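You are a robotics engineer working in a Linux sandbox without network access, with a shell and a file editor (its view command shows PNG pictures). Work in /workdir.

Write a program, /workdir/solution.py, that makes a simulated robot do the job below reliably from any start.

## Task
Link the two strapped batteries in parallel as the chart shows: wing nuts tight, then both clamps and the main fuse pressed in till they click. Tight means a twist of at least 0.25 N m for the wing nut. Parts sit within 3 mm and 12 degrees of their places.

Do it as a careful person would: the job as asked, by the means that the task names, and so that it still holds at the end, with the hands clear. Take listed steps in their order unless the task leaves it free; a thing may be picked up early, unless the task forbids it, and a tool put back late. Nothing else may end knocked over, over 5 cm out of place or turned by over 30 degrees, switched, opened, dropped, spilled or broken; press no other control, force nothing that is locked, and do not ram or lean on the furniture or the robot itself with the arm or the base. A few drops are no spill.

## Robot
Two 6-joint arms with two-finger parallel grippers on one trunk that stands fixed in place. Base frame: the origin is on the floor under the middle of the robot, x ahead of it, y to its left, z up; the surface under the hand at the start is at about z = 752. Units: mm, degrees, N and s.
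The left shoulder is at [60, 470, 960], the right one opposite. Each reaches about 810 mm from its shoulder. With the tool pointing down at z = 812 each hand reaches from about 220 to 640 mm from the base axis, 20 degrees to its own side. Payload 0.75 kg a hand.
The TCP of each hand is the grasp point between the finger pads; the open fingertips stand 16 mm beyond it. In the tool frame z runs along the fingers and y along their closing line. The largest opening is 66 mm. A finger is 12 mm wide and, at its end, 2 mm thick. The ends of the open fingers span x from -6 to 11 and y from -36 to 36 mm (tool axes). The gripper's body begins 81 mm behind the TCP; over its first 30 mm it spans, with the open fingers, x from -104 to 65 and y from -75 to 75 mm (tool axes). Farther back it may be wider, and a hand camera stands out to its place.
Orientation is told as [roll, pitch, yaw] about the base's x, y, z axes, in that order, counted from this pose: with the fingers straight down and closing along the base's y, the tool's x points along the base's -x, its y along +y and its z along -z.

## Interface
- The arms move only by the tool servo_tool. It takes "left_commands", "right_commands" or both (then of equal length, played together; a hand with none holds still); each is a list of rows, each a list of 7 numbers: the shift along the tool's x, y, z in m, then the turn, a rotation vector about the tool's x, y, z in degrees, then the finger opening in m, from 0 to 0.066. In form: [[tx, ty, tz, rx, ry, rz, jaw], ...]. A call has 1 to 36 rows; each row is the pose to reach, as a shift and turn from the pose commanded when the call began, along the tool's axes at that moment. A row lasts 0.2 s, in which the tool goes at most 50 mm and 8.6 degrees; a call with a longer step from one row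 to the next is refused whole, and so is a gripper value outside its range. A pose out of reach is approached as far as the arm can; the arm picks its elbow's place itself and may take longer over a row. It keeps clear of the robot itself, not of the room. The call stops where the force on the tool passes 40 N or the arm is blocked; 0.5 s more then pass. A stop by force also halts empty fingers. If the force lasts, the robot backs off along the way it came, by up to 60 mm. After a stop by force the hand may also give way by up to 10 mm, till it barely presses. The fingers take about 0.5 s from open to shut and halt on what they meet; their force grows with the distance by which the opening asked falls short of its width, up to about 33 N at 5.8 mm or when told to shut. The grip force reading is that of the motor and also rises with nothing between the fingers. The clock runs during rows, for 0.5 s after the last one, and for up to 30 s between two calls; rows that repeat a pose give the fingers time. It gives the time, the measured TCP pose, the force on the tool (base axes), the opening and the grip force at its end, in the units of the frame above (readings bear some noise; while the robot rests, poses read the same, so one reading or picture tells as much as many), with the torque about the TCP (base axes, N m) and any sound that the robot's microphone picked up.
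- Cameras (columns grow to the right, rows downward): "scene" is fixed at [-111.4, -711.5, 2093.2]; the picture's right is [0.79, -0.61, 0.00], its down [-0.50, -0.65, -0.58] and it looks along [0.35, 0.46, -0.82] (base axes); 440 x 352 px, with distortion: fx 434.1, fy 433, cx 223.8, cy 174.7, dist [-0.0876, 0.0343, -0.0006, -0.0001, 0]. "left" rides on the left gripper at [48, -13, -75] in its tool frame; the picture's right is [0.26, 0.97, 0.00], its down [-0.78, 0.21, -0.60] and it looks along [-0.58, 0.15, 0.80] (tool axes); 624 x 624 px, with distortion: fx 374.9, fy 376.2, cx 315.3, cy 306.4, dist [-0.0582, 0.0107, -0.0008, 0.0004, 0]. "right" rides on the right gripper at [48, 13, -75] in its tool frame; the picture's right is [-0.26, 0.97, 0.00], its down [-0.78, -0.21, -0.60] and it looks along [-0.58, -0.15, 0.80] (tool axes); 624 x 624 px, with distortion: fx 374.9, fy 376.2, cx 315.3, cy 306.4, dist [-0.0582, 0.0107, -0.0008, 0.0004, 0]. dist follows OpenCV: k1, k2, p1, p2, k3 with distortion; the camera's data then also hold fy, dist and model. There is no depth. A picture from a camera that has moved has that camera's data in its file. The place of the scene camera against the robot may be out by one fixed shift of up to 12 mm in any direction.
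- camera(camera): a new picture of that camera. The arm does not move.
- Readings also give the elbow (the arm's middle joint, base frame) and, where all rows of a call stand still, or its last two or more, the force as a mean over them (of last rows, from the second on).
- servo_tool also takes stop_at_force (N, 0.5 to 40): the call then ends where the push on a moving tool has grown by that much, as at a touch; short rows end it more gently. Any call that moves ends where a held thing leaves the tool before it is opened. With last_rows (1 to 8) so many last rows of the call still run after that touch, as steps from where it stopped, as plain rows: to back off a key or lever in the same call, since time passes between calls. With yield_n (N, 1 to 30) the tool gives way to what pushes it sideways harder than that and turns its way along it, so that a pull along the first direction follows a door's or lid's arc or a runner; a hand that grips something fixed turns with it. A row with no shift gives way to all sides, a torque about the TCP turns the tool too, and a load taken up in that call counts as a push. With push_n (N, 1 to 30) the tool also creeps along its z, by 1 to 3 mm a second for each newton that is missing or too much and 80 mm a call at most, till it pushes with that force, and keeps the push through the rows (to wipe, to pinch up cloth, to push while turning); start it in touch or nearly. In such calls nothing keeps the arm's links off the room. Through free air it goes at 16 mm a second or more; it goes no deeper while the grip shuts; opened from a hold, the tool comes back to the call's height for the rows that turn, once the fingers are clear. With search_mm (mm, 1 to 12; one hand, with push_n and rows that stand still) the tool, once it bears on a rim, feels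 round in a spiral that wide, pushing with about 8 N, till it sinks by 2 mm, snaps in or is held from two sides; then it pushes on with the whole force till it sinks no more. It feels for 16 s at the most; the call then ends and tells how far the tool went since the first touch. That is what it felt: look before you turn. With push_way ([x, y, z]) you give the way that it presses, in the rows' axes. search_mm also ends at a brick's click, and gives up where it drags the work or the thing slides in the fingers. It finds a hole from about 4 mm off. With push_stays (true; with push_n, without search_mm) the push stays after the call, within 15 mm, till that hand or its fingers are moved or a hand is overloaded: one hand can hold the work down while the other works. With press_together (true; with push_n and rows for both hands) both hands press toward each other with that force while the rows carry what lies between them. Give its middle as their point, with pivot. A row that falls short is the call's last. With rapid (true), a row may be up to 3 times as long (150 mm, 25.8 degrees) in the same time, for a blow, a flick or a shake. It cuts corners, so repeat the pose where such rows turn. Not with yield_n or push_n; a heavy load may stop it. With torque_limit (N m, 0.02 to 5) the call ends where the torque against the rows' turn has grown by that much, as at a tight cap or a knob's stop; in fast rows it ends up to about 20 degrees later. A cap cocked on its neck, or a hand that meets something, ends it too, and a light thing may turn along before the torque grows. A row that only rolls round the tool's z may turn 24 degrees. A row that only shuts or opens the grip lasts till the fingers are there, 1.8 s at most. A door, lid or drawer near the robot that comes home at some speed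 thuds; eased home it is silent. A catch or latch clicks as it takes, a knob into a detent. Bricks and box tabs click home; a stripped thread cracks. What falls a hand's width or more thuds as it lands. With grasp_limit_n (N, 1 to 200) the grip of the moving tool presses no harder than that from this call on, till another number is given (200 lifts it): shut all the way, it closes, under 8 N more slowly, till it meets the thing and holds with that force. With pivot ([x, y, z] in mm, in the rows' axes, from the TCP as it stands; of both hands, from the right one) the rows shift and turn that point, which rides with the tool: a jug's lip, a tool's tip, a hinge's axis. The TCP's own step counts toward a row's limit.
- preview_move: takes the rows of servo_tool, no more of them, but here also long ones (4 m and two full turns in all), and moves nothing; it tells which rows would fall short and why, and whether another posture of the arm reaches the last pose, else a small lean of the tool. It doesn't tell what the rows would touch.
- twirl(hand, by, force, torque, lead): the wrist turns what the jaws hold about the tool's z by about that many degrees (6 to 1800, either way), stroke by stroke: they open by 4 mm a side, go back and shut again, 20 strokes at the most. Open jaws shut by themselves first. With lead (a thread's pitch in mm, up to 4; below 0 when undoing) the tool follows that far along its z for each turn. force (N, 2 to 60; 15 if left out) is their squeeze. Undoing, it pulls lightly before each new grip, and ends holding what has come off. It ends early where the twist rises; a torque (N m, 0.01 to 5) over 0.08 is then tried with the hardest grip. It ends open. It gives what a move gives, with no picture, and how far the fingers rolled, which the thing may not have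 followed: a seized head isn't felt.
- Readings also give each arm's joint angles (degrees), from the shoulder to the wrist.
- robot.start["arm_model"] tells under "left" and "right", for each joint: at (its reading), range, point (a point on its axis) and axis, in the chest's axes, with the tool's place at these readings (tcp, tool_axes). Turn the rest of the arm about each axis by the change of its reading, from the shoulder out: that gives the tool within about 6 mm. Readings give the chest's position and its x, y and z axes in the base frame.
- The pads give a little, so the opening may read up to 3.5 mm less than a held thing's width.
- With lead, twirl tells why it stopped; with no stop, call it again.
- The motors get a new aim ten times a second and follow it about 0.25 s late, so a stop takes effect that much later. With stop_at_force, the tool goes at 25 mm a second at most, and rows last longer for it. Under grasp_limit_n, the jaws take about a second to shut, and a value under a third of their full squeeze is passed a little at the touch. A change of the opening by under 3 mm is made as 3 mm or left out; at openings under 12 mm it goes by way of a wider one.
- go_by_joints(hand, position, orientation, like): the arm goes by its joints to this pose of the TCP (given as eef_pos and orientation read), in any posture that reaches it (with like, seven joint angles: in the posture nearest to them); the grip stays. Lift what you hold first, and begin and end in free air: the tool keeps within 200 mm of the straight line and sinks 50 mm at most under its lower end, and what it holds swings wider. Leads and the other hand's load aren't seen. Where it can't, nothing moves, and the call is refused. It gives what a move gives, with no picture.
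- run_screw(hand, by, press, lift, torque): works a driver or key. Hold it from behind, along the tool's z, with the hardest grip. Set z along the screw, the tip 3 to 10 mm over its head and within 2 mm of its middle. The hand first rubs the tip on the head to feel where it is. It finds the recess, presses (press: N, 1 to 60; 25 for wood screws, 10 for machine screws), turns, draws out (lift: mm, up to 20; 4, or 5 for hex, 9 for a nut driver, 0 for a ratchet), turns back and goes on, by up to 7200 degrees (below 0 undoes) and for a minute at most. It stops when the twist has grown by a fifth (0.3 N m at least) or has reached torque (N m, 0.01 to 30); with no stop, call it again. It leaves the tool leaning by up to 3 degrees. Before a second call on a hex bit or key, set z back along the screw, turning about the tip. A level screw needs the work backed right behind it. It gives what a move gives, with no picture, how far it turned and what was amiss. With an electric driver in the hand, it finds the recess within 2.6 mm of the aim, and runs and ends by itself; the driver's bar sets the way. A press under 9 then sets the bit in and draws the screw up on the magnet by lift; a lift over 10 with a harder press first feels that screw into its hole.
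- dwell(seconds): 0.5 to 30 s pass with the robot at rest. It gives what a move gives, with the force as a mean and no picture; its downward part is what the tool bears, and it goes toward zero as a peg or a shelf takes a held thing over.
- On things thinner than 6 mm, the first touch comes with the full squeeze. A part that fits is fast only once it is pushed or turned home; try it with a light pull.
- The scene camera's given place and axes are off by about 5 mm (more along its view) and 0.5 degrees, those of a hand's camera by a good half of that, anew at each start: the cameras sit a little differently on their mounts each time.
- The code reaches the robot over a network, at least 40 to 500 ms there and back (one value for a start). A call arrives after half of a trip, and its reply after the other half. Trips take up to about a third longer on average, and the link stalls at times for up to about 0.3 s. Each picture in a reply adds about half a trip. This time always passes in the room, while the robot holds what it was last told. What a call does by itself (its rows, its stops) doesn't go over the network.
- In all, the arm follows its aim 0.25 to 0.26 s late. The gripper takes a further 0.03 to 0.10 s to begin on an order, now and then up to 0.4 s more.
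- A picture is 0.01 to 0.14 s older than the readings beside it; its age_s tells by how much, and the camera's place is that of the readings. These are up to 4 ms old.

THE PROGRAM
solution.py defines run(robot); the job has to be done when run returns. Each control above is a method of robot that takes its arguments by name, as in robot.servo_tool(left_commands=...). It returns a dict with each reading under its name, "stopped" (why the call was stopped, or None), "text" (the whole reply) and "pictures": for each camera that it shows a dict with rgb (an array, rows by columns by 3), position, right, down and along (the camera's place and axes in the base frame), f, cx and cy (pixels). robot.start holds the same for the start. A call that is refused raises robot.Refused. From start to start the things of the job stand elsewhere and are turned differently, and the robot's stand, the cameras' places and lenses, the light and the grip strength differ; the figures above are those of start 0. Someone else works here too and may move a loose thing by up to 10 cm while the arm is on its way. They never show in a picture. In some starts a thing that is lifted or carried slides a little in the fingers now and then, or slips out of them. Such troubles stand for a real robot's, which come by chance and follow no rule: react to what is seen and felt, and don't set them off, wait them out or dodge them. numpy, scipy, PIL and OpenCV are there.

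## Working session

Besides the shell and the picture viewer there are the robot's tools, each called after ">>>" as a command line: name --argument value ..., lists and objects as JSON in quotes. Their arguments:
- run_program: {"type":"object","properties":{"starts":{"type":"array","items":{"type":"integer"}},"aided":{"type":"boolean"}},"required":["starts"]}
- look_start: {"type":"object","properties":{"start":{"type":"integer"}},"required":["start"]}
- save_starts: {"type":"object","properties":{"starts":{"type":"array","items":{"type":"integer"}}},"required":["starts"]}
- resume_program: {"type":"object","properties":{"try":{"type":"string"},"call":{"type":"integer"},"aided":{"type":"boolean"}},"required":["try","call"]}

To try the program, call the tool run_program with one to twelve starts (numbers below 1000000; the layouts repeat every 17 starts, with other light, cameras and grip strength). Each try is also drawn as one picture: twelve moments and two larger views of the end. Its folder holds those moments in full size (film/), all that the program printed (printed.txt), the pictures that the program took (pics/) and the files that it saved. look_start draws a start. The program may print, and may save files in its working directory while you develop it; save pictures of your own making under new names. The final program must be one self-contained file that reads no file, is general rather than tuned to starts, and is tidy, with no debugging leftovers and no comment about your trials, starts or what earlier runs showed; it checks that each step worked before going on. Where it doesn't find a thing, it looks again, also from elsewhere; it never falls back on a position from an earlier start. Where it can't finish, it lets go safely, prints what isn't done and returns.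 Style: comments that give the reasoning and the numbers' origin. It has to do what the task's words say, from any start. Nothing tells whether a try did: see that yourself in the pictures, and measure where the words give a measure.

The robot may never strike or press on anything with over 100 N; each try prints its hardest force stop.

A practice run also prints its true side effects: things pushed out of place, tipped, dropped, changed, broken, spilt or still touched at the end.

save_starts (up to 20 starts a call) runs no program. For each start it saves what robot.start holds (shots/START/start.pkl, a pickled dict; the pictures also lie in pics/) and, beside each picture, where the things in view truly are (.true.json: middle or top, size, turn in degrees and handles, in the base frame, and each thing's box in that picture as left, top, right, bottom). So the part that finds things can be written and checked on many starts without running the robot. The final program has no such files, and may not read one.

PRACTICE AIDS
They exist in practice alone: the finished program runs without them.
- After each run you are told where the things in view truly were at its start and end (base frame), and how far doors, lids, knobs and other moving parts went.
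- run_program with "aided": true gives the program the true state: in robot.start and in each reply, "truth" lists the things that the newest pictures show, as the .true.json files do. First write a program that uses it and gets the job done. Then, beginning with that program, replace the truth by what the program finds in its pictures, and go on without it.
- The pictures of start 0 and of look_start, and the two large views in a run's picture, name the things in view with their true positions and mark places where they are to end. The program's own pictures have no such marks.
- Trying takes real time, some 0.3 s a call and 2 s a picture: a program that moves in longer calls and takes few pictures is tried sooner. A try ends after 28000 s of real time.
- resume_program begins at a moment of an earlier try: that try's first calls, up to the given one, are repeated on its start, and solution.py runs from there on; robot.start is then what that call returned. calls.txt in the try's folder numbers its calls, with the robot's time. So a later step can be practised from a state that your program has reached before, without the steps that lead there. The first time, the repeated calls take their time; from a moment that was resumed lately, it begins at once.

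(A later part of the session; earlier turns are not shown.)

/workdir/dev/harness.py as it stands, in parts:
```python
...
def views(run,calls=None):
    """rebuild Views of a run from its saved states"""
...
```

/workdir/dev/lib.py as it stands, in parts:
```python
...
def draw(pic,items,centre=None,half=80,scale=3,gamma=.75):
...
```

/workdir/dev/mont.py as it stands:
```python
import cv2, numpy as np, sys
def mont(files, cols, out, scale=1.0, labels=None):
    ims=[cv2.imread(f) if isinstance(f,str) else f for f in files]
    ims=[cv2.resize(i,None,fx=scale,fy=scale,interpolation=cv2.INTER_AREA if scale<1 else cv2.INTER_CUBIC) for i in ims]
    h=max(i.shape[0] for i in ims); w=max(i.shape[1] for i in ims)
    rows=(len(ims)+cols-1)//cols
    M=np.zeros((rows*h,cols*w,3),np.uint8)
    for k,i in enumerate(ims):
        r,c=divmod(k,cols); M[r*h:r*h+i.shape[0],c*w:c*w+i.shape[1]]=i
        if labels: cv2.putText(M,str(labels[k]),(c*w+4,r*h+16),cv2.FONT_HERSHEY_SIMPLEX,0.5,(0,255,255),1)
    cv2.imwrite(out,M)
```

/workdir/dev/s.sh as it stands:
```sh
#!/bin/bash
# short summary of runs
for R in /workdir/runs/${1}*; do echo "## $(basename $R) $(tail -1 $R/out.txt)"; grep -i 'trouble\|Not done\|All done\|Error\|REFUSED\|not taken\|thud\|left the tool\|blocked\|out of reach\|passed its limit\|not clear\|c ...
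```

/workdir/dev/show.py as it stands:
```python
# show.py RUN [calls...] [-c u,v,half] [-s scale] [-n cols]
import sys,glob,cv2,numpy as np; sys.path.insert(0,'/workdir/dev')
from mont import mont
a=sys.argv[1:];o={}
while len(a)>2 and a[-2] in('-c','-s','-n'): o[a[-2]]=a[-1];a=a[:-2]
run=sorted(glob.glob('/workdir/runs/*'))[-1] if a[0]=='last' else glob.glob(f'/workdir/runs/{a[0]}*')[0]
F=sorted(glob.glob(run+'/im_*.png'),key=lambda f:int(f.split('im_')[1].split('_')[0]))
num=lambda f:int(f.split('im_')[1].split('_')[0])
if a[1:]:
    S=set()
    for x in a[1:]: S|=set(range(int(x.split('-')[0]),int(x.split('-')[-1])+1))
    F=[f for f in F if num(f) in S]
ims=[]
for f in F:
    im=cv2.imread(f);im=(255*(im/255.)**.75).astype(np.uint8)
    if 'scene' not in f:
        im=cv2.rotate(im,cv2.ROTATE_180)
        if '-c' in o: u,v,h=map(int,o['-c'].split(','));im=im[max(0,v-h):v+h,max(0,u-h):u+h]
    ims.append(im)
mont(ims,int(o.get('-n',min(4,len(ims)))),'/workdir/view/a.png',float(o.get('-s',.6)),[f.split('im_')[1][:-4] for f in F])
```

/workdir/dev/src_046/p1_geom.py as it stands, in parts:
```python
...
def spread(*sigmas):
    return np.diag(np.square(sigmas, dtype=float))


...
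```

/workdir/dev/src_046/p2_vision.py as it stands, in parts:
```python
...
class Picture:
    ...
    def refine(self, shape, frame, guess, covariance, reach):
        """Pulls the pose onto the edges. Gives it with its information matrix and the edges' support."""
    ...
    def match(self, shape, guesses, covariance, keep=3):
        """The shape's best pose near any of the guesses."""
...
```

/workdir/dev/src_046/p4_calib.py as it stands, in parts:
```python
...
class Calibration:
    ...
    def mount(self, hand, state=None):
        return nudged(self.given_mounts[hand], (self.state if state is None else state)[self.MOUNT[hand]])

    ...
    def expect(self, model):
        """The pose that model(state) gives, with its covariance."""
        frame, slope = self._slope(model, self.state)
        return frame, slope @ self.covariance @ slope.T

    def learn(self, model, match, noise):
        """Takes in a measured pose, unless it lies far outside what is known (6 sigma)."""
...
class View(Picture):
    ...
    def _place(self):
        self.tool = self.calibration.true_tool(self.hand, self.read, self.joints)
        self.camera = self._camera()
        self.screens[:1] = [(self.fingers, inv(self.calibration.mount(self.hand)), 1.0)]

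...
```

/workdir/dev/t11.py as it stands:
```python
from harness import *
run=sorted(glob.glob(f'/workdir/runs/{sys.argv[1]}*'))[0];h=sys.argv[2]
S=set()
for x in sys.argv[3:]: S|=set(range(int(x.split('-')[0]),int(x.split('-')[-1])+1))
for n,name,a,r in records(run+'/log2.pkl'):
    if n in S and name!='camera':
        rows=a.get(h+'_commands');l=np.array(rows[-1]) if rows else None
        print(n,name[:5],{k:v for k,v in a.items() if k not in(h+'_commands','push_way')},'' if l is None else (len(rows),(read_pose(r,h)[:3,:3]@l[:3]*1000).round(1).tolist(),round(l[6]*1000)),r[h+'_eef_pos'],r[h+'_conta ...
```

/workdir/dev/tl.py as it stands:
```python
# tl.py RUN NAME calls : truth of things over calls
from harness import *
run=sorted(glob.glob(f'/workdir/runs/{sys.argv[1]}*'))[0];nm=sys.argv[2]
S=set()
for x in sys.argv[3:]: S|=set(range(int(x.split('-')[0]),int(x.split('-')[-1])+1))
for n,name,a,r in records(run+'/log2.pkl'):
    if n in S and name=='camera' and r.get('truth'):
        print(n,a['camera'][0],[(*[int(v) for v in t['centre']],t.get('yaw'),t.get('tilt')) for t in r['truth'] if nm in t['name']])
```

>>> run_program --starts '[11,15,3,8]' --aided true

```text
start 11: the program ran to its end; ended at 236 s after 133 calls; force stops 0; side effects: none; picture: runs/047_start11/film.png
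truly, at the start (base frame, mm): red ring lug middle [316.0, -365.0, 746.0], turned -113.0 degrees; red ring lug middle [331.0, -527.0, 746.0], turned 123.0 degrees; black ring lug middle [391.0, 412.0, 746.0], turned -86.0 degrees; black ring lug middle [326.0, 262.0, 746.0], turned 39.0 degrees; wing nut middle [436.0, -362.0, 751.0], turned -28.0 degrees; wing nut middle [532.0, -468.0, 751.0], turned 22.0 degrees; red push-on clamp middle [676.0, -544.0, 752.0], turned 174.0 degrees; wing nut middle [290.0, 196.0, 751.0], turned -27.0 degrees; wing nut middle [348.0, 169.0, 751.0], turned 45.0 degrees; black push-on clamp middle [619.0, 450.0, 752.0], turned 6.0 degrees; main fuse middle [608.0, 349.0, 759.0], turned 1.0 degrees; black link middle [382.0, 326.0, 745.0]; red link middle [298.0, -448.0, 745.0]
truly, at the end (base frame, mm): red ring lug middle [387.0, -179.0, 946.0], turned 115.0 degrees; red ring lug middle [327.0, -161.0, 936.0], turned 107.0 degrees; black ring lug middle [391.0, 412.0, 746.0], turned -86.0 degrees; black ring lug middle [326.0, 262.0, 746.0], turned 39.0 degrees; wing nut middle [436.0, -362.0, 751.0], turned -28.0 degrees; wing nut middle [532.0, -468.0, 751.0], turned 22.0 degrees; red push-on clamp middle [676.0, -544.0, 752.0], turned 174.0 degrees; wing nut middle [290.0, 196.0, 751.0], turned -27.0 degrees; black push-on clamp middle [619.0, 450.0, 752.0], turned 6.0 degrees; main fuse middle [608.0, 349.0, 759.0], turned 1.0 degrees; red link middle [341.0, -121.0, 931.0]; black link middle [382.0, 326.0, 745.0]; red feed middle [537.0, -464.0, 745.0]; black feed middle [534.0, 327.0, 745.0]; fuse rest middle [608.0, 347.0, 746.0], turned 1.0 degrees

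start 15: the program ran to its end; ended at 716 s after 428 calls; force stops 0; side effects: none; picture: runs/047_start15/film.png
truly, at the start (base frame, mm): red ring lug middle [384.0, -225.0, 746.0], turned -115.0 degrees; red ring lug middle [393.0, -388.0, 746.0], turned 121.0 degrees; black ring lug middle [349.0, 504.0, 746.0], turned -43.0 degrees; black ring lug middle [403.0, 350.0, 746.0], turned 81.0 degrees; wing nut middle [491.0, -220.0, 751.0], turned -6.0 degrees; wing nut middle [481.0, -293.0, 751.0], turned 47.0 degrees; red push-on clamp middle [723.0, -402.0, 752.0], turned -174.0 degrees; wing nut middle [603.0, 326.0, 751.0], turned 10.0 degrees; wing nut middle [480.0, 374.0, 751.0], turned 47.0 degrees; main fuse middle [654.0, 485.0, 759.0], turned -31.0 degrees; red link middle [363.0, -308.0, 745.0]; black link middle [400.0, 436.0, 745.0]
truly, at the end (base frame, mm): red ring lug middle [375.0, 151.0, 929.0], turned -118.0 degrees; red ring lug middle [375.0, -12.0, 929.0], turned 117.0 degrees; black ring lug middle [665.0, 152.0, 929.0], turned -62.0 degrees; black ring lug middle [666.0, -11.0, 929.0], turned 62.0 degrees; wing nut middle [481.0, -293.0, 751.0], turned 47.0 degrees; red push-on clamp middle [723.0, -402.0, 752.0], turned -174.0 degrees; black push-on clamp middle [697.0, 591.0, 752.0], turned 5.0 degrees; main fuse middle [654.0, 485.0, 759.0], turned -31.0 degrees; black link middle [691.0, 71.0, 924.0]; red link middle [350.0, 70.0, 924.0]; red feed middle [587.0, -328.0, 745.0]; battery chart middle [889.0, 70.0, 1003.0], turned -90.0 degrees; black feed middle [595.0, 476.0, 745.0]

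start 3: the program ran to its end; ended at 1352 s after 917 calls; force stops 0; side effects: none; picture: runs/047_start3/film.png
truly, at the start (base frame, mm): red ring lug middle [303.0, -359.0, 746.0], turned -119.0 degrees; red ring lug middle [299.0, -522.0, 746.0], turned 116.0 degrees; black ring lug middle [354.0, 440.0, 746.0], turned -64.0 degrees; black ring lug middle [349.0, 277.0, 746.0], turned 60.0 degrees; wing nut middle [435.0, -404.0, 751.0], turned -18.0 degrees; wing nut middle [482.0, -343.0, 751.0], turned 18.0 degrees; red push-on clamp middle [674.0, -619.0, 752.0], turned -176.0 degrees; wing nut middle [402.0, 182.0, 751.0], turned -1.0 degrees; wing nut middle [317.0, 214.0, 751.0], turned 18.0 degrees; black push-on clamp middle [648.0, 418.0, 752.0], turned 3.0 degrees; main fuse middle [608.0, 357.0, 759.0], turned 4.0 degrees; red link middle [275.0, -440.0, 745.0]
truly, at the end (base frame, mm): red ring lug middle [325.0, 1.0, 929.0], turned -118.0 degrees; red ring lug middle [325.0, -163.0, 929.0], turned 118.0 degrees; black ring lug middle [614.0, 2.0, 929.0], turned -60.0 degrees; black ring lug middle [614.0, -162.0, 929.0], turned 62.0 degrees; wing nut middle [605.0, -180.0, 937.0], turned -114.0 degrees; red push-on clamp middle [395.0, -194.0, 935.0], turned -89.0 degrees; wing nut middle [605.0, 20.0, 937.0], turned 34.0 degrees; wing nut middle [335.0, 20.0, 937.0], turned -4.0 degrees; black push-on clamp middle [545.0, 34.0, 935.0], turned -89.0 degrees; main fuse middle [675.0, -395.0, 779.0], turned -90.0 degrees; red feed middle [467.0, -350.0, 818.0]; red link middle [299.0, -81.0, 928.0]; black feed middle [543.0, 189.0, 840.0]; fuse rest middle [609.0, 355.0, 746.0], turned 4.0 degrees

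start 8: the program ran to its end; ended at 575 s after 367 calls; force stops 0; side effects: none; picture: runs/047_start8/film.png
truly, at the start (base frame, mm): red ring lug middle [321.0, -178.0, 746.0], turned -128.0 degrees; red ring lug middle [294.0, -339.0, 746.0], turned 108.0 degrees; black ring lug middle [321.0, 599.0, 746.0], turned -68.0 degrees; black ring lug middle [305.0, 437.0, 746.0], turned 56.0 degrees; wing nut middle [492.0, -154.0, 751.0], turned -34.0 degrees; wing nut middle [350.0, -274.0, 751.0], turned 39.0 degrees; red push-on clamp middle [652.0, -398.0, 752.0], turned -178.0 degrees; wing nut middle [392.0, 384.0, 751.0], turned -20.0 degrees; wing nut middle [455.0, 451.0, 751.0], turned 27.0 degrees; black push-on clamp middle [643.0, 611.0, 752.0], turned 6.0 degrees; main fuse middle [626.0, 544.0, 759.0], turned -6.0 degrees; red link middle [282.0, -254.0, 745.0]
truly, at the end (base frame, mm): red ring lug middle [326.0, 202.0, 929.0], turned -118.0 degrees; red ring lug middle [326.0, 38.0, 929.0], turned 117.0 degrees; black ring lug middle [610.0, 208.0, 940.0], turned -75.0 degrees; black ring lug middle [576.0, 48.0, 929.0], turned 52.0 degrees; wing nut middle [492.0, -154.0, 751.0], turned -34.0 degrees; wing nut middle [350.0, -274.0, 751.0], turned 39.0 degrees; red push-on clamp middle [652.0, -398.0, 752.0], turned -178.0 degrees; wing nut middle [392.0, 384.0, 751.0], turned -20.0 degrees; wing nut middle [455.0, 451.0, 751.0], turned 27.0 degrees; black push-on clamp middle [643.0, 611.0, 752.0], turned 6.0 degrees; main fuse middle [626.0, 544.0, 759.0], turned -6.0 degrees; red link middle [301.0, 120.0, 924.0]; black feed middle [540.0, 509.0, 745.0]; red feed middle [530.0, -289.0, 745.0]; black link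 middle [616.0, 123.0, 927.0]; fuse rest middle [626.0, 543.0, 746.0], turned -6.0 degrees
```

```bash
cd /workdir; dev/s.sh 047 170 10; c(){ cut -c1-${4:-170} runs/$1/out.txt | awk '{$1=$1};1' | awk -v a=$2 -v b=$3 '{n=substr($1,2)+0} n>=a&&n<=b'; }; c 047_start11 40 100; python dev/tl.py 047_start11 'red ring' 45-75
```

```text
## 047_start11 [133 t235] real 325
[82 t125] Trouble with the red link: the free red lug was not picked up.
[98 t159] Trouble with the red link: the free red lug was not picked up.
[114 t193] Trouble with the red link: the free red lug was not picked up.
[130 t227] Trouble with the red link: the free red lug was not picked up.
[133 t235] Not done: the red link; the black link; the nut on the right - stud; the nut on the right + stud; the nut on the left - stud; the nut on the left + stud; the r
## 047_start15 [427 t716] real 958
[218 t356]   < servo_tool right hand out of reach, approached as far as the arm can: row 9 (row 9: joint 6 at its end (1 is at the shoulder); short by 2.0 mm and 4.0 degr
[248 t417]   < servo_tool right hand out of reach, approached as far as the arm can: row 9 (row 9: joint 6 at its end (1 is at the shoulder); short by 2.0 mm and 4.0 degr
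[257 t436]   < servo_tool right hand out of reach, approached as far as the arm can: row 9 (row 9: joint 6 at its end (1 is at the shoulder); short by 2.0 mm and 4.0 degr
[260 t441]   < servo_tool right hand out of reach, approached as far as the arm can: row 7 (row 7: the arm would meet the robot's body; short by 30.0 mm and 2.0 degrees)
[262 t446] Trouble with the nut on the right - stud: the wing nut was not picked up.
[290 t500]   < servo_tool right hand out of reach, approached as far as the arm can: row 9 (row 9: joint 6 at its end (1 is at the shoulder); short by 2.0 mm and 3.0 degr
[299 t519]   < servo_tool right hand out of reach, approached as far as the arm can: row 10 (row 10: joint 6 at its end (1 is at the shoulder); short by 3.0 mm and 7.0 de
[308 t538]   < servo_tool right hand out of reach, approached as far as the arm can: row 9 (row 9: joint 6 at its end (1 is at the shoulder); short by 2.0 mm and 4.0 degr
[311 t543]   < servo_tool right hand out of reach, approached as far as the arm can: row 3 (row 3: the arm can't take that pose from this posture; short by 18.0 mm and 6.
[314 t547]   < servo_tool right hand out of reach, approached as far as the arm can: row 2 (row 2: joint 6 at its end (1 is at the shoulder); short by 3.0 mm and 3.0 degr
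## 047_start3 [917 t1352] real 1971
[917 t1352] All done.
## 047_start8 [367 t574] real 872
[184 t246] Trouble with the black link: the black lug would not go over its stud.
[187 t250] The left hand is not clear: the left hand is caught.
[246 t353] Trouble with the black link: the black lug was not picked up.
[311 t470] Trouble with the black link: the black lug was not picked up.
[364 t568] Trouble with the black link: the black lug was not picked up.
[367 t574] Not done: the black link; the nut on the right - stud; the nut on the right + stud; the nut on the left - stud; the nut on the left + stud; the red clamp; the 
[42 t61] scan red lug [(0.69, array([ 341., -547.])), (0.67, array([ 323., -345.])), (0.35, array([ 655., -405.])), (0.35, array([ 664., -392.]))]
[45 t69] again red lug 15 [(0.72, array([ 1.3, 3.3, 0.6, -0.2, -0.8, -0. ]))]
[48 t73] take 0.68 80.01 [-0.02 -0.26 0.76 -0.01 -0.21 0.03]
[49 t75] at grasp [ 0.03 -0.41 0.68 -0.06 0.04 0.1 ] [ -13.9 19. 134.6 7.8 31.3 -143.8] [-0.3 -1.2 11.5]
[53 t79] held 0.79 70 [-0.2 0.5 -2.26 1.59 1.11 0.68] 13.0
[56 t86] carried [([399.0, -200.0, 933.0], 151.0, 114), ([329.0, -162.0, 1054.0], 140.0, 78)]
[60 t91] held 0.63 48 [-0.93 0.59 6.46 -4.36 -1.51 0.26] 10.8
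[60 t91] near 0.62 81 [ 1.11 -0.1 0.24]
[60 t91] ring [ 4.15 -3.41 16.3 ] [-0.19 4.5 -0.64] [ 45.4 11. 95.3 7. 71.3 -65.3] 450.56
[67 t100] held 0.75 57 [-0.05 -0.72 1.62 2.25 -0.89 -0.55] 10.8
[67 t100] near 0.59 58 [ 1.11 -0.05 0.17]
[67 t100] ring [0.12 0.88 6.11] [ 1.41 -1.85 0.3 ] [ 48.1 9.3 99.5 3.6 65.5 -62.9] 435.59
[72 t106] ring left 0.67 80.02 [0.28 0.69 3.85]
[76 t116] second -4.3 0.22 26.19 [-14.61 0.96 -2.51 0.69 -1.44 -1.58]
[79 t121] second -20 0.1 12.32 [-8.93 0.77 -2.44 0.31 0.33 -9.77]
[82 t125] second 8 0.24 28.21 [ 28.89 1.69 -3.76 1.97 0.8 -14.4 ]
[82 t125] Trouble with the red link: the free red lug was not picked up.
[85 t133] == the red link
[88 t139] second -4.3 0.58 69.24 [16.54 0.1 3.94 4.45 1.18 -4.02]
[92 t150] second -4.3 0.23 27.02 [-14.79 0.69 -2.83 0.44 -1.1 -0.72]
[95 t154] second -20 0.11 12.5 [ -7.69 0.89 -2.31 0.2 0.09 -12.25]
[98 t159] second 8 0.23 27.86 [ 28.89 1.39 -3.5 0.81 2.52 -13.78]
[98 t159] Trouble with the red link: the free red lug was not picked up.
45 r [(316, -365, 746, -113.0, 0), (331, -527, 746, 123.0, 0)]
48 r [(316, -365, 746, -113.0, 0), (331, -527, 746, 123.0, 0)]
53 r [(317, -364, 751, -113.0, 10), (330, -526, 771, 122.0, 2)]
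56 s [(399, -200, 933, 151.0, 114), (329, -162, 1054, 140.0, 78)]
60 r [(383, -190, 938, 119.0, 86), (333, -163, 943, 110.0, 7)]
67 r [(389, -176, 948, 120.0, 64), (328, -160, 935, 110.0, 3)]
72 r [(387, -179, 946, 115.0, 66), (327, -161, 936, 107.0, 26)]
```

```bash
cd /workdir; cat > dev/c.sh <<'E'
#!/bin/bash
# c.sh RUN from to [width]
cut -c1-${4:-150} $(ls -d /workdir/runs/$1*|tail -1)/out.txt | awk '{$1=$1};1' | awk -v a=$2 -v b=$3 '{n=substr($1,2)+0} n>=a&&n<=b' | sed 's/array(//g; s/ t[0-9]*\]/]/'
E
chmod +x dev/c.sh; python dev/show.py 047_start11 53-75 -s 0.6 -n 4
```

```text
(no output)
```

View /workdir/view/a.png

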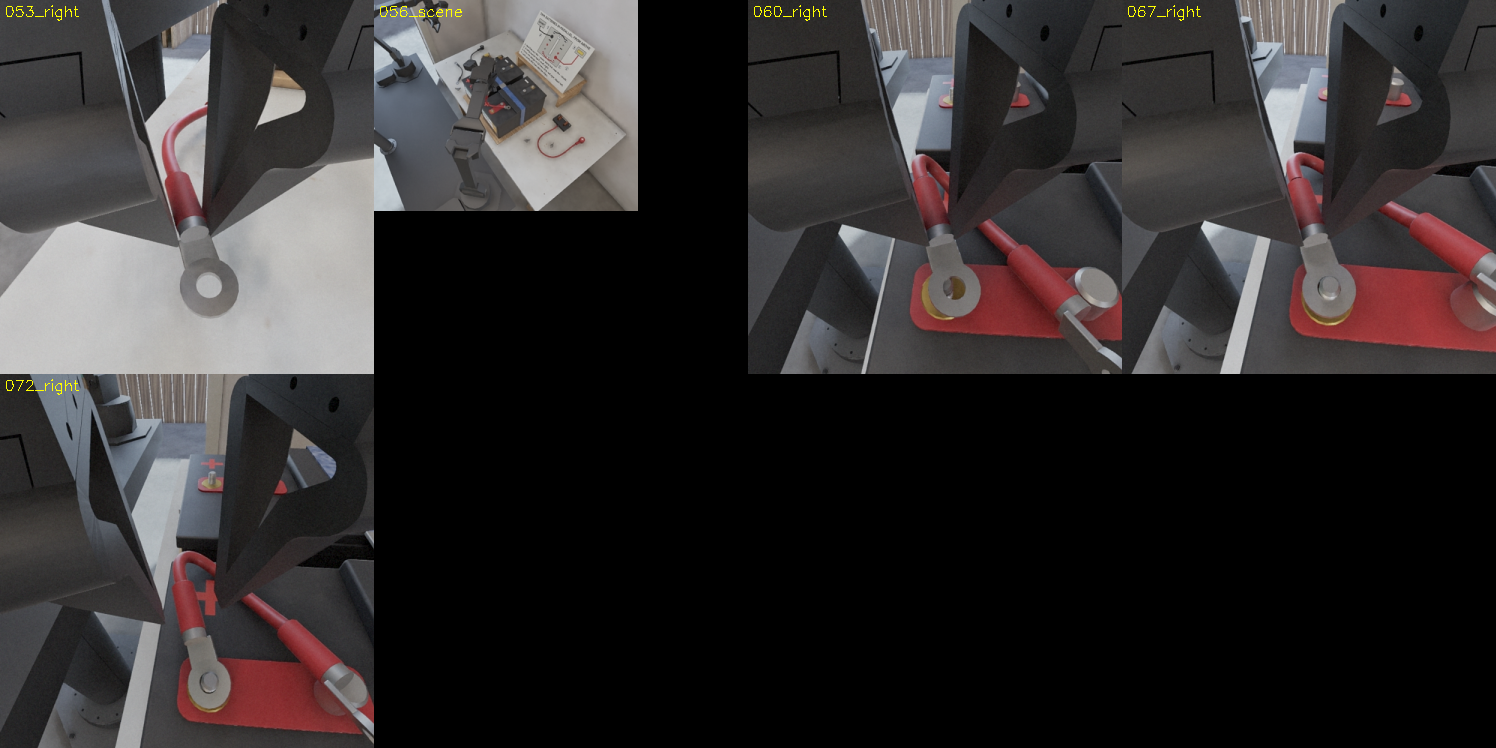

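```bash
cd /workdir; dev/c.sh 047_start8 118 200 | grep -v ' near '; python dev/tl.py 047_start8 'black ring' 128-200; python dev/show.py 047_start8 135-196 -s 0.5 -n 5
```

```text
[119] at grasp [ 0.98 -0.9 4.95 -0.53 -0.51 -0.28] [ -43.1 26.6 128.5 39.1 45. -148.4] [-8.1 -3.8 28.3]
[123] held 0.66 59 [-1.53 4.54 0.94 1.45 -0.11 1.55] 10.7
[126] carried [([587.0, 214.0, 1047.0], -70.0, 3), ([569.0, 60.0, 998.0], 53.0, 27)]
[130] held 0.63 58 [-0.57 0.05 -1.4 -0.25 3.16 -0.34] 10.7
[130] ring [ 0.41 -0.03 20.76] [2.75 0.95 0.71] [ 19.8 40.4 54.5 23.3 64.4 -58. ] 563.61
[137] held 0.72 62 [-0.3 -0.11 -0.72 0.16 1.46 0.21] 10.7
[137] ring [ 3.67 -0.11 18.96] [ 0.46 -0.77 -0.32] [ 18.7 38.9 59. 28.3 60. -63.4] 554.68
[144] held 0.77 65 [-1.41 0.09 -2.16 -0.02 4.79 0.25] 10.7
[144] ring [ 2.6 -0.81 19.3 ] [3.92 0.6 0.28] [ 18.5 38.2 61.1 29.7 58.1 -64.1] 550.34
[151] held 0.43 40 [-3.53 -0.25 -0.63 0.28 4. -1.3 ] 10.7
[151] held 0.75 66 [-3.93 0.05 -4.75 0.02 10.97 0.51] 10.7
[151] ring [ 0.72 -3.03 20.4 ] [ 9.79 2.91 -0.62] [ 17.4 36.9 65.9 36.6 54.5 -70.6] 539.22
[158] held 0.51 47 [-2.78 -2.23 -1.57 -3.15 5.79 -4.27] 10.7
[158] ring [ 0.25 -3.2 19.79] [4.1 1.98 5.6 ] [ 14.7 34.6 75.8 55.1 47.8 -87.5] 513.21
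[165] held 0.73 46 [-1.45 1.1 -2.04 1.83 5.09 2.43] 10.7
[165] ring [ 3.89 1.3 22.76] [ 4.55 -1.25 -2.37] [ 12.4 36.4 75.6 63.6 52.4 -99.7] 513.8
[172] held 0.65 41 [-0.71 -0.08 0.05 -1.24 0.81 0.45] 10.7
[172] ring [ 5.1 1.72 22.71] [ 0.1 -2.37 1.46] [ 11.6 36. 79.7 73. 50.9 -105.9] 501.88
[179] held 0.5 46 [ 1.42 0.07 -0.29 0.1 -1.56 0.51] 10.7
[179] ring [ 5.36 1.2 20.56] [-2.33 -2.47 0.59] [ 11.4 36.8 78.8 73.6 52.2 -105.6] 504.76
[184] Trouble with the black link: the black lug would not go over its stud.
[185] not risen [ -5.45 0.73 -25.03 2.05 2.39 -0.87] [ 0.4 -0.8 3.7]
[186] not risen [ -5.54 0.75 -24.73 2.07 2.34 -0.78] [ 1.2 -0.1 -0.2]
[187] not risen [ -4.32 0.69 -23.61 2.01 1.76 -0.8 ] [ 4.3 -0.8 -2.4]
[187] The left hand is not clear: the left hand is caught.
[187] == the black link
[190] second -4.3 0.36 41.65 [ 32.69 -26.54 5.71 -5.29 -3.1 15.65]
[193] second -20 0.4 46.7 [ 1.21 -20.47 -0.34 0.66 -0.27 -0.23]
[196] second 8 0.41 47.93 [ 43.03 -24.36 3.02 3.24 1.83 20.98]
[200] second -4.3 0.49 55.33 [-27.37 11.87 2.2 2.15 9.21 -6.51]
130 l [(609, 204, 943, -70.0, 3), (586, 43, 931, 53.0, 4)]
137 l [(612, 204, 942, -71.0, 1), (585, 44, 931, 52.0, 5)]
144 l [(611, 204, 941, -70.0, 4), (582, 45, 929, 49.0, 1)]
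151 l [(609, 202, 939, -71.0, 10), (582, 43, 929, 51.0, 4)]
158 l [(610, 204, 939, -69.0, 9), (584, 45, 929, 52.0, 4)]
165 l [(611, 207, 941, -74.0, 4), (579, 47, 929, 51.0, 0)]
172 l [(613, 209, 942, -71.0, 1), (583, 50, 931, 50.0, 4)]
179 l [(613, 208, 941, -72.0, 1), (582, 49, 931, 50.0, 3)]
190 l [(610, 208, 940, -75.0, 14), (576, 48, 929, 52.0, 10)]
193 l [(610, 208, 940, -75.0, 14), (576, 48, 929, 52.0, 10)]
196 l [(610, 208, 940, -75.0, 14), (576, 48, 929, 52.0, 10)]
200 r [(610, 208, 940, -75.0, 14), (576, 48, 929, 52.0, 10)]
```

View /workdir/view/a.png

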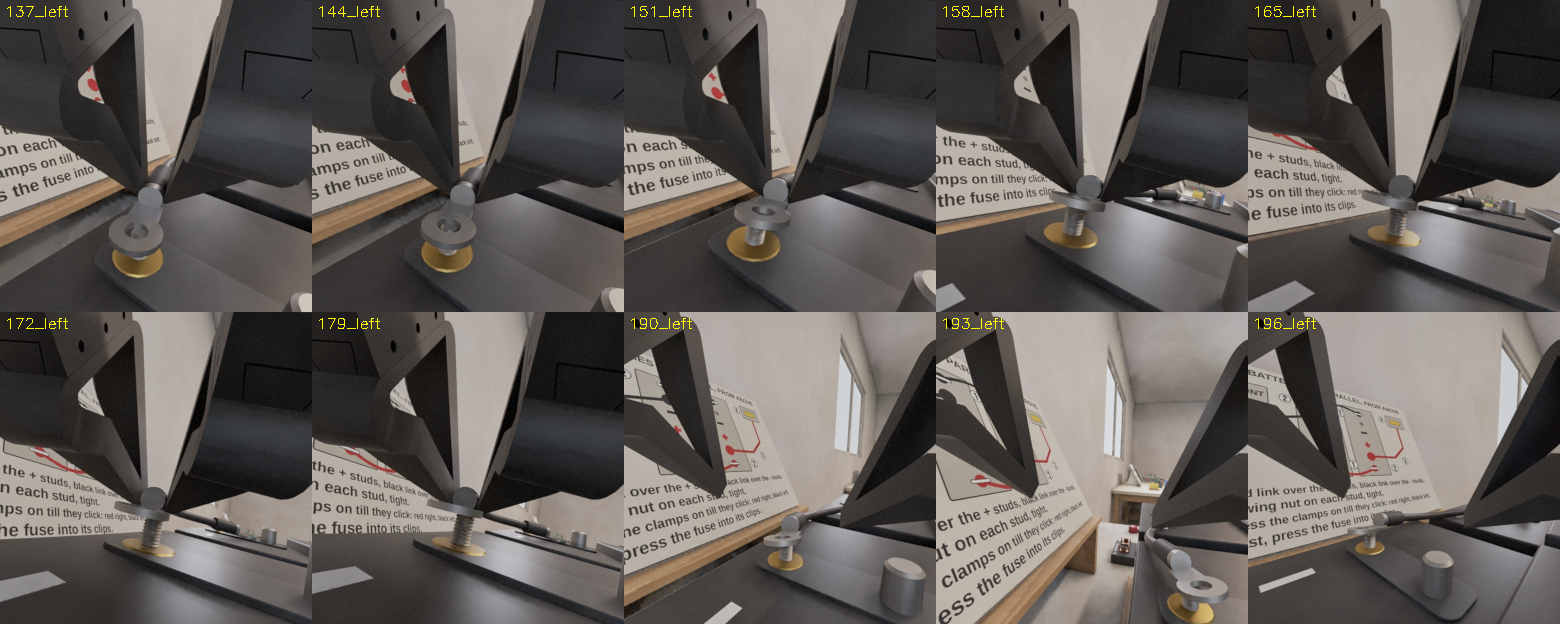

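```bash
cd /workdir; dev/c.sh 047_start8 0 41 200; dev/c.sh 047_start8 105 160 | grep ' near \|again\|take\|scan'; for s in 11 15 3; do dev/c.sh 047_start$s 0 41 200 | grep calibrated; done;  python dev/show.py 047_start8 1-26 -s 0.5 -n 4
```

```text
[0] == finding the batteries
[10] first 0.85 314.49
[22] calibrated left 4 [-0.02 -0.86 -0.39 2.28 2.04 1.36] [-0.8 5.45 4.91 0.29 0.22 0.38] [461.87 114.84 920.77]
[26] first 0.88 289.39
[38] calibrated right 4 [-0.68 0.16 -0.43 2.28 0.86 0.79] [-1.49 -0.61 1.13 0.03 0.14 0.12] [468.28 121.4 920.26]
[39] == the red link
[110] scan black lug [(0.75, [307., 620.])), (0.47, [672., 563.])), (0.36, [482., 447.])), (0.31, [469., 467.]))]
[113] again black lug 15 [(0.61, [10.2, -5.6, 2.2, 0. , -0.3, -0.2])), (-0.11, [10.5, 1.7, 4.4, 0.2, -0.3, -4.2]))]
[116] take 0.71 82.71 [ 0.38 0.8 1.12 0.21 0.03 -0.04]
[130] near 0.45 17 [ 3.13 -2.95 5.32]
[137] near 0.1 3 [ 0.64 -0.23 0.53]
[144] near 0.09 3 [ 1.6 -0.67 1.77]
[151] near 0.09 3 [ 0.64 -0.48 1.58]
[158] near 0.24 19 [ 1.46 -1.74 4.07]
[22] calibrated left 4 [-0.01 0.32 -0.06 -1.44 0.09 1.3 ] [ 0.52 0.95 -0.22 0.05 -0.15 -0.13] [473.38 -76.12 921.44]
[38] calibrated right 4 [-0.32 0.2 -0.22 1.12 0.39 -1.32] [-1.29 0.71 -0.21 -0.07 -0.25 0.1 ] [469.1 -79.45 921.3 ]
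[22] calibrated left 4 [ 0. 0.01 -0. -3.46 0.98 1.38] [-0.04 3.75 4.22 -0.1 -0.05 -0.17] [522.75 81.73 922.17]
[38] calibrated right 4 [ 0.62 0.59 -0.64 -0. -1.35 -1.83] [ 2.14 2.58 1.96 0.06 -0.19 -0.03] [519.49 75.74 920.53]
[22] calibrated left 4 [-0.05 0.47 -0.58 0.48 -0.86 0.25] [ 2.02 -1.02 -2.64 -0.06 0.09 -0.13] [474.47 -81.08 921.67]
[38] calibrated right 4 [ 2.01 0.71 -0.4 -6.36 -1.09 0.95] [ 2.41 0.94 -1.1 0.01 -0.2 0. ] [473.63 -84.29 920.09]
```

View /workdir/view/a.png

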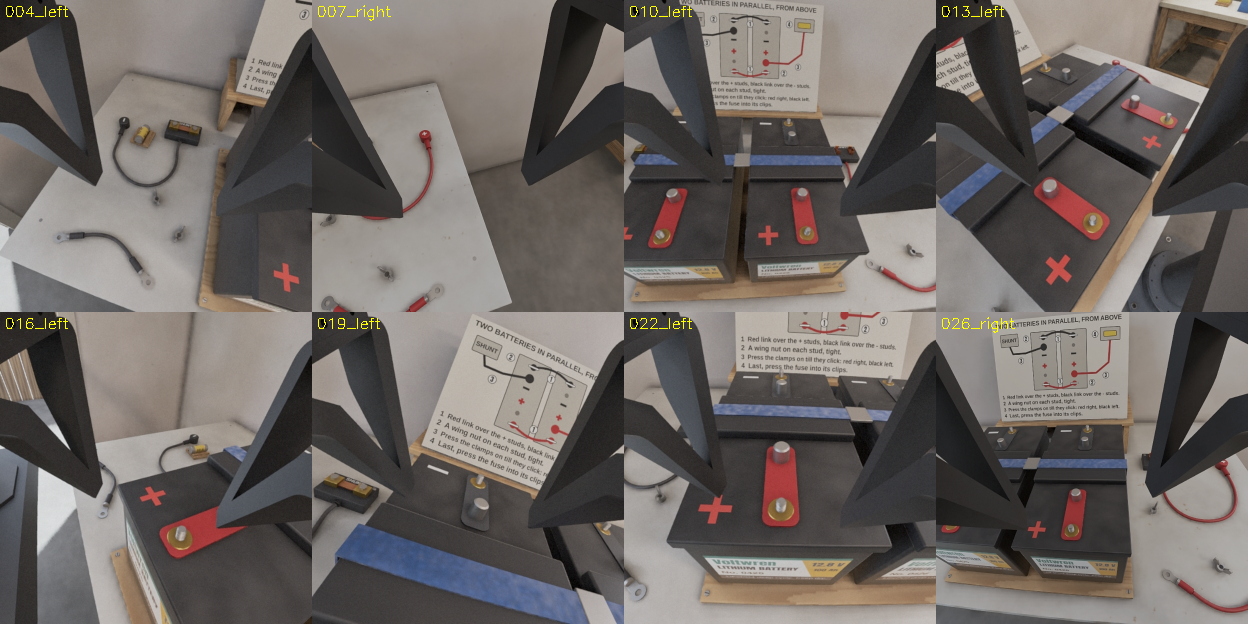

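```bash
cd /workdir; cat > dev/t12.py <<'E'
from harness import *
import copy
for run in sys.argv[2:]:
  out={'left':[],'right':[]}
  for v in views(run,set(range(1,int(sys.argv[1])))):
    if v.hand!='left' and run not in('047_start8',): continue
    c=Calibration(v.calibration.given_mounts);v.calibration=c;v._place()
    guess,cov=c.expect(lambda s:inv(c.mount(v.hand,s)));v.screens=[]
    f=v.match(v.fingers,[guess],cov+spread(0.2, 0.2, 0.3, 0.5, 0.5, 0.5))
    if f.share>.5:
        c.learn(lambda s:inv(c.mount(v.hand,s)),f,spread(0.2, 0.2, 0.3, 0.5, 0.5, 0.5))
        out[v.hand].append(f"{v.n}:j{v.opening:.0f} s{f.share:.2f} {c.state[c.MOUNT[v.hand]][:3].round(1)}")
  print(run);[print(' ',h,' | '.join(o[:14])) for h,o in out.items() if o]
E
python dev/t12.py 130 047_start8 047_start15 047_start11
```

```text
047_start8
  left 4:j66 s0.67 [-1.1  5.3  5.6] | 10:j66 s0.75 [ 1.4  1.6 -2.1] | 13:j66 s0.72 [ 1.4  1.6 -2.2] | 16:j66 s0.85 [-1.1  5.3  5.9] | 19:j66 s0.85 [ 1.3  1.6 -2.1] | 22:j66 s0.63 [-1.   5.   5.6] | 80:j30 s0.79 [ 1.4  1.4 -2.9] | 87:j11 s0.73 [0.1 2.2 0.4] | 90:j11 s0.73 [0.2 2.2 0.2] | 97:j11 s0.72 [0.2 2.2 0.3] | 102:j25 s0.66 [ 1.4  1.5 -3. ] | 110:j66 s0.72 [ 1.4  1.5 -2.2] | 113:j30 s0.91 [ 1.5  1.4 -2.8] | 116:j30 s0.96 [ 1.4  1.3 -2.7]
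  right 7:j66 s0.93 [-1.2 -0.5  1.1] | 26:j66 s0.74 [-1.2 -0.5  1.1] | 29:j66 s0.62 [-1.1 -0.7  1. ] | 32:j66 s0.84 [-1.2 -0.5  1. ] | 35:j66 s0.92 [-1.2 -0.5  1.1] | 38:j66 s0.67 [-1.1 -0.6  1. ] | 42:j66 s0.97 [-1.1 -0.5  1. ] | 45:j30 s0.80 [-1.  -0.4  0.5] | 48:j30 s0.90 [-1.1 -0.3  0.4] | 53:j11 s0.75 [-0.9 -0.7 -0.1] | 60:j11 s0.65 [-1.  -0.7 -0.1] | 67:j11 s0.74 [-0.8 -0.7 -0.3] | 72:j25 s0.71 [-3.3 -2.4  6.9] | 106:j66 s0.90 [-1.1 -0.4  1. ]
047_start15
  left 4:j66 s0.66 [0.1 3.7 3.9] | 10:j66 s0.57 [0.1 3.9 3.8] | 13:j66 s0.55 [0.2 4.  4. ] | 16:j66 s0.74 [0.1 3.7 3.9] | 19:j66 s0.85 [0.1 3.8 3.9] | 77:j30 s0.66 [0.1 3.7 3.2] | 82:j13 s0.61 [1.1 3.7 0.8] | 105:j66 s0.75 [0.1 3.7 4. ] | 108:j30 s0.60 [-0.1  3.9  4. ] | 111:j66 s0.53 [ 1.4  1.7 -1. ] | 114:j30 s0.64 [0.1 3.8 3.7] | 117:j66 s0.68 [0.1 3.7 4. ] | 120:j30 s0.63 [0.  3.8 3.7] | 123:j30 s0.84 [0.  3.7 3.8]
047_start11
  left 4:j66 s0.72 [ 0.7  0.8 -0.5] | 10:j66 s0.80 [-1.7  4.5  7.4] | 13:j66 s0.70 [ 0.7  0.9 -0.5] | 16:j66 s0.84 [-1.7  4.7  7.5] | 19:j66 s0.89 [ 0.7  0.8 -0.4] | 22:j66 s0.62 [ 0.8  0.8 -0.7] | 76:j66 s0.62 [ 0.7  0.8 -0.7] | 79:j66 s0.56 [ 0.8  0.9 -0.6] | 82:j66 s0.71 [ 0.7  0.8 -0.6] | 92:j66 s0.62 [ 0.8  0.9 -0.7] | 95:j66 s0.53 [ 0.8  0.9 -0.7] | 98:j66 s0.74 [ 0.8  0.8 -0.7] | 108:j66 s0.61 [ 0.8  0.9 -0.8] | 111:j66 s0.56 [ 0.7  0.8 -0.7]
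```

```bash
cd /workdir; cat > dev/t13.py <<'E'
from harness import *
ims=[]
for v in views('047_start8',{4,16,116}):
    c=Calibration(v.calibration.given_mounts);v.screens=[]
    for m in([1.4,1.6,-2.2],[-1.1,5.3,5.7]):
        c.state[6:9]=m;g=inv(c.mount('left'))
        f=v.refine(v.fingers,g,g,spread(.5,.5,.5,.5,.5,.5),3)
        print(v.n,m,round(f.share,2),round(f.count))
        ims.append(draw(v,[(v.fingers,f.pose)],(290,330),230,1.0))
mont(ims,4,'view/a.png',.8)
E
python dev/t13.py
```

```text
4 [1.4, 1.6, -2.2] 0.62 54
4 [-1.1, 5.3, 5.7] 0.58 48
16 [1.4, 1.6, -2.2] 0.75 65
16 [-1.1, 5.3, 5.7] 0.68 57
116 [1.4, 1.6, -2.2] 0.96 82
116 [-1.1, 5.3, 5.7] 0.28 24
```

View /workdir/view/a.png

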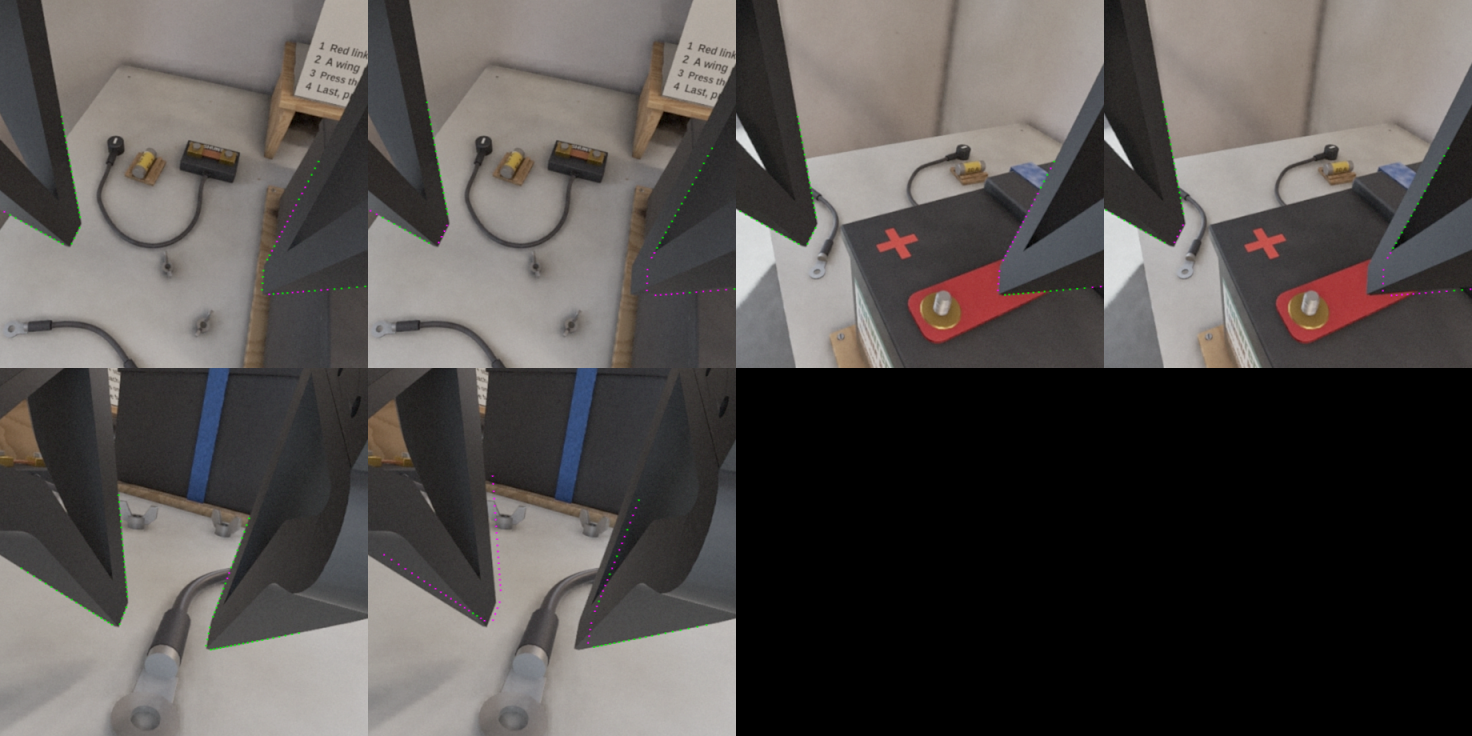

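```bash
cd /workdir; python dev/t11.py 047_start8 left 180-188 | cut -c1-170; dev/c.sh 047_start15 170 262 140 | grep -v ' near \|130'| cut -c1-130 | head -50; python dev/tl.py 047_start15 'wing' 186-225 | cut -c1-120
```

```text
180 servo {} (3, [0.3, -9.1, 18.4], 0) [606.7, 205.3, 941.5] [4.4, -0.5, 11.7] 10.7 
181 servo {} (1, [-2.1, -0.5, -15.6], 0) [607.0, 205.3, 941.3] [-2.2, 2.5, 18.2] 10.7 
182 servo {} (1, [-4.0, -0.1, -5.8], 0) [606.9, 205.2, 941.2] [7.7, -0.2, 21.2] 10.7 
183 servo {} (1, [-1.4, -0.6, -1.5], 0) [606.7, 205.2, 941.2] [5.0, -0.6, 20.7] 10.7 
184 servo {} (15, [2.7, 6.1, -0.7], 0) [605.6, 204.3, 941.2] [5.8, -1.9, 21.5] 10.7 
185 servo {} (4, [6.6, -1.7, 46.4], 0) [600.6, 205.3, 941.6] [0.4, -0.8, 3.7] 10.7 
186 servo {} (1, [2.7, -0.4, 8.5], 0) [600.5, 205.3, 941.9] [1.2, -0.1, -0.2] 10.7 
187 servo {} (1, [2.2, -0.2, 8.3], 0) [601.7, 205.2, 943.0] [4.3, -0.8, -2.4] 10.7 
188 servo {} (5, [-11.0, 24.6, 15.2], 66) [596.5, 236.1, 967.9] [2.3, -0.6, 1.3] 65.7 
[171] held 0.81 65 [ 0.42 0.11 -1.16 0.28 0.5 -0.28] 10.8
[171] ring [-1.12 -0.06 3.16] [12.74 -6.74 -0.01] [ 29.6 61.6 33. 55.6 36.2 -62.4] 595.46
[176] ring left 0.77 88.33 [0.66 0.69 0.76]
[180] second -4.3 0.51 59.57 [-14.24 1.08 0.94 2.98 2.8 3.45]
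[181] == the nut on the right - stud
[184] scan wing nut [(0.54, [ 486., -288.])), (0.32, [ 348., -134.])), (0.32, [ 283., -204.])), (0.2, [ 404., -
[187] again wing nut 15 []
[190] scan wing nut [(0.68, [ 485., -288.])), (0.41, [ 505., -215.])), (0.26, [ 358., -133.])), (-0.03, [ 611.,
[193] again wing nut 15 []
[196] scan wing nut [(0.33, [ 539., -575.])), (0.32, [ 540., -603.])), (0.24, [ 343., -801.])), (-0.03, [ 538.,
[199] scan wing nut [(0.72, [ 486., -288.])), (0.26, [ 630., -691.])), (0.24, [ 631., -671.])), (0.19, [ 630.,
[202] again wing nut 15 []
[205] scan wing nut [(0.86, [ 485., -288.])), (0.71, [ 494., -214.])), (0.32, [ 630., -602.])), (0.31, [ 594.,
[208] again wing nut 15 []
[211] again wing nut 15 [(0.25, [ 1.4, -0.7, -0.2, -2.5, -0.3, -174. ]))]
[214] scan wing nut [(0.58, [ 487., -288.])), (0.51, [ 497., -214.])), (0.47, [ 243., -155.])), (0.33, [ 291.,
[217] again wing nut 15 []
[218] < servo_tool right hand out of reach, approached as far as the arm can: row 9 (row 9: joint 6 at its end (1 is at the should
[220] again wing nut 15 [(0.41, [ 0.3, 1.1, 0.2, 0.4, -0.1, -0.8]))]
[223] scan wing nut [(0.54, [ 487., -288.])), (0.28, [ 283., -204.])), (0.18, [ 350., -134.])), (-0.01, [ 590.,
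[226] again wing nut 15 []
[229] scan wing nut [(0.69, [ 485., -288.])), (0.33, [ 490., -214.])), (0.29, [ 360., -134.])), (0.17, [ 348.,
[232] again wing nut 15 []
[235] scan wing nut [(0.24, [ 539., -598.])), (0.14, [ 340., -806.])), (0.07, [ 516., -320.])), (0.06, [ 517.,
[238] scan wing nut [(0.73, [ 486., -288.])), (0.33, [ 631., -690.])), (0.3, [ 631., -645.])), (0.02, [ 573., -
[241] again wing nut 15 []
[244] scan wing nut [(0.85, [ 485., -288.])), (0.71, [ 494., -214.])), (0.23, [ 630., -605.])), (0.23, [ 598.,
[247] again wing nut 15 []
[248] < servo_tool right hand out of reach, approached as far as the arm can: row 9 (row 9: joint 6 at its end (1 is at the should
[250] again wing nut 15 [(0.2, [ 2.9, 1.5, 0.6, 0.1, -0.1, -0.3]))]
[253] scan wing nut [(0.51, [ 486., -288.])), (0.48, [ 497., -214.])), (0.43, [ 244., -159.])), (0.39, [ 289.,
[256] again wing nut 15 []
[257] < servo_tool right hand out of reach, approached as far as the arm can: row 9 (row 9: joint 6 at its end (1 is at the should
[259] again wing nut 15 [(0.11, [ -0.2, 1.3, 1.2, -0.3, -0.6, 180. ]))]
[260] < servo_tool right hand out of reach, approached as far as the arm can: row 7 (row 7: the arm would meet the robot's body; s
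[262] again wing nut 15 []
[262] Trouble with the nut on the right - stud: the wing nut was not picked up.
187 r [(491, -220, 751, -6.0, 0), (481, -293, 751, 47.0, 0)]
190 r [(491, -220, 751, -6.0, 0), (481, -293, 751, 47.0, 0)]
193 r [(491, -220, 751, -6.0, 0), (481, -293, 751, 47.0, 0)]
196 r [(481, -293, 751, 47.0, 0)]
199 r [(491, -220, 751, -6.0, 0), (481, -293, 751, 47.0, 0)]
202 r [(491, -220, 751, -6.0, 0), (481, -293, 751, 47.0, 0)]
205 r [(491, -220, 751, -6.0, 0), (481, -293, 751, 47.0, 0)]
208 r [(491, -220, 751, -6.0, 0), (481, -293, 751, 47.0, 0)]
211 r [(491, -220, 751, -6.0, 0), (481, -293, 751, 47.0, 0)]
214 r [(491, -220, 751, -6.0, 0), (481, -293, 751, 47.0, 0)]
217 r [(491, -220, 751, -6.0, 0), (481, -293, 751, 47.0, 0)]
220 r [(491, -220, 751, -6.0, 0), (481, -293, 751, 47.0, 0)]
223 r [(481, -293, 751, 47.0, 0)]
```

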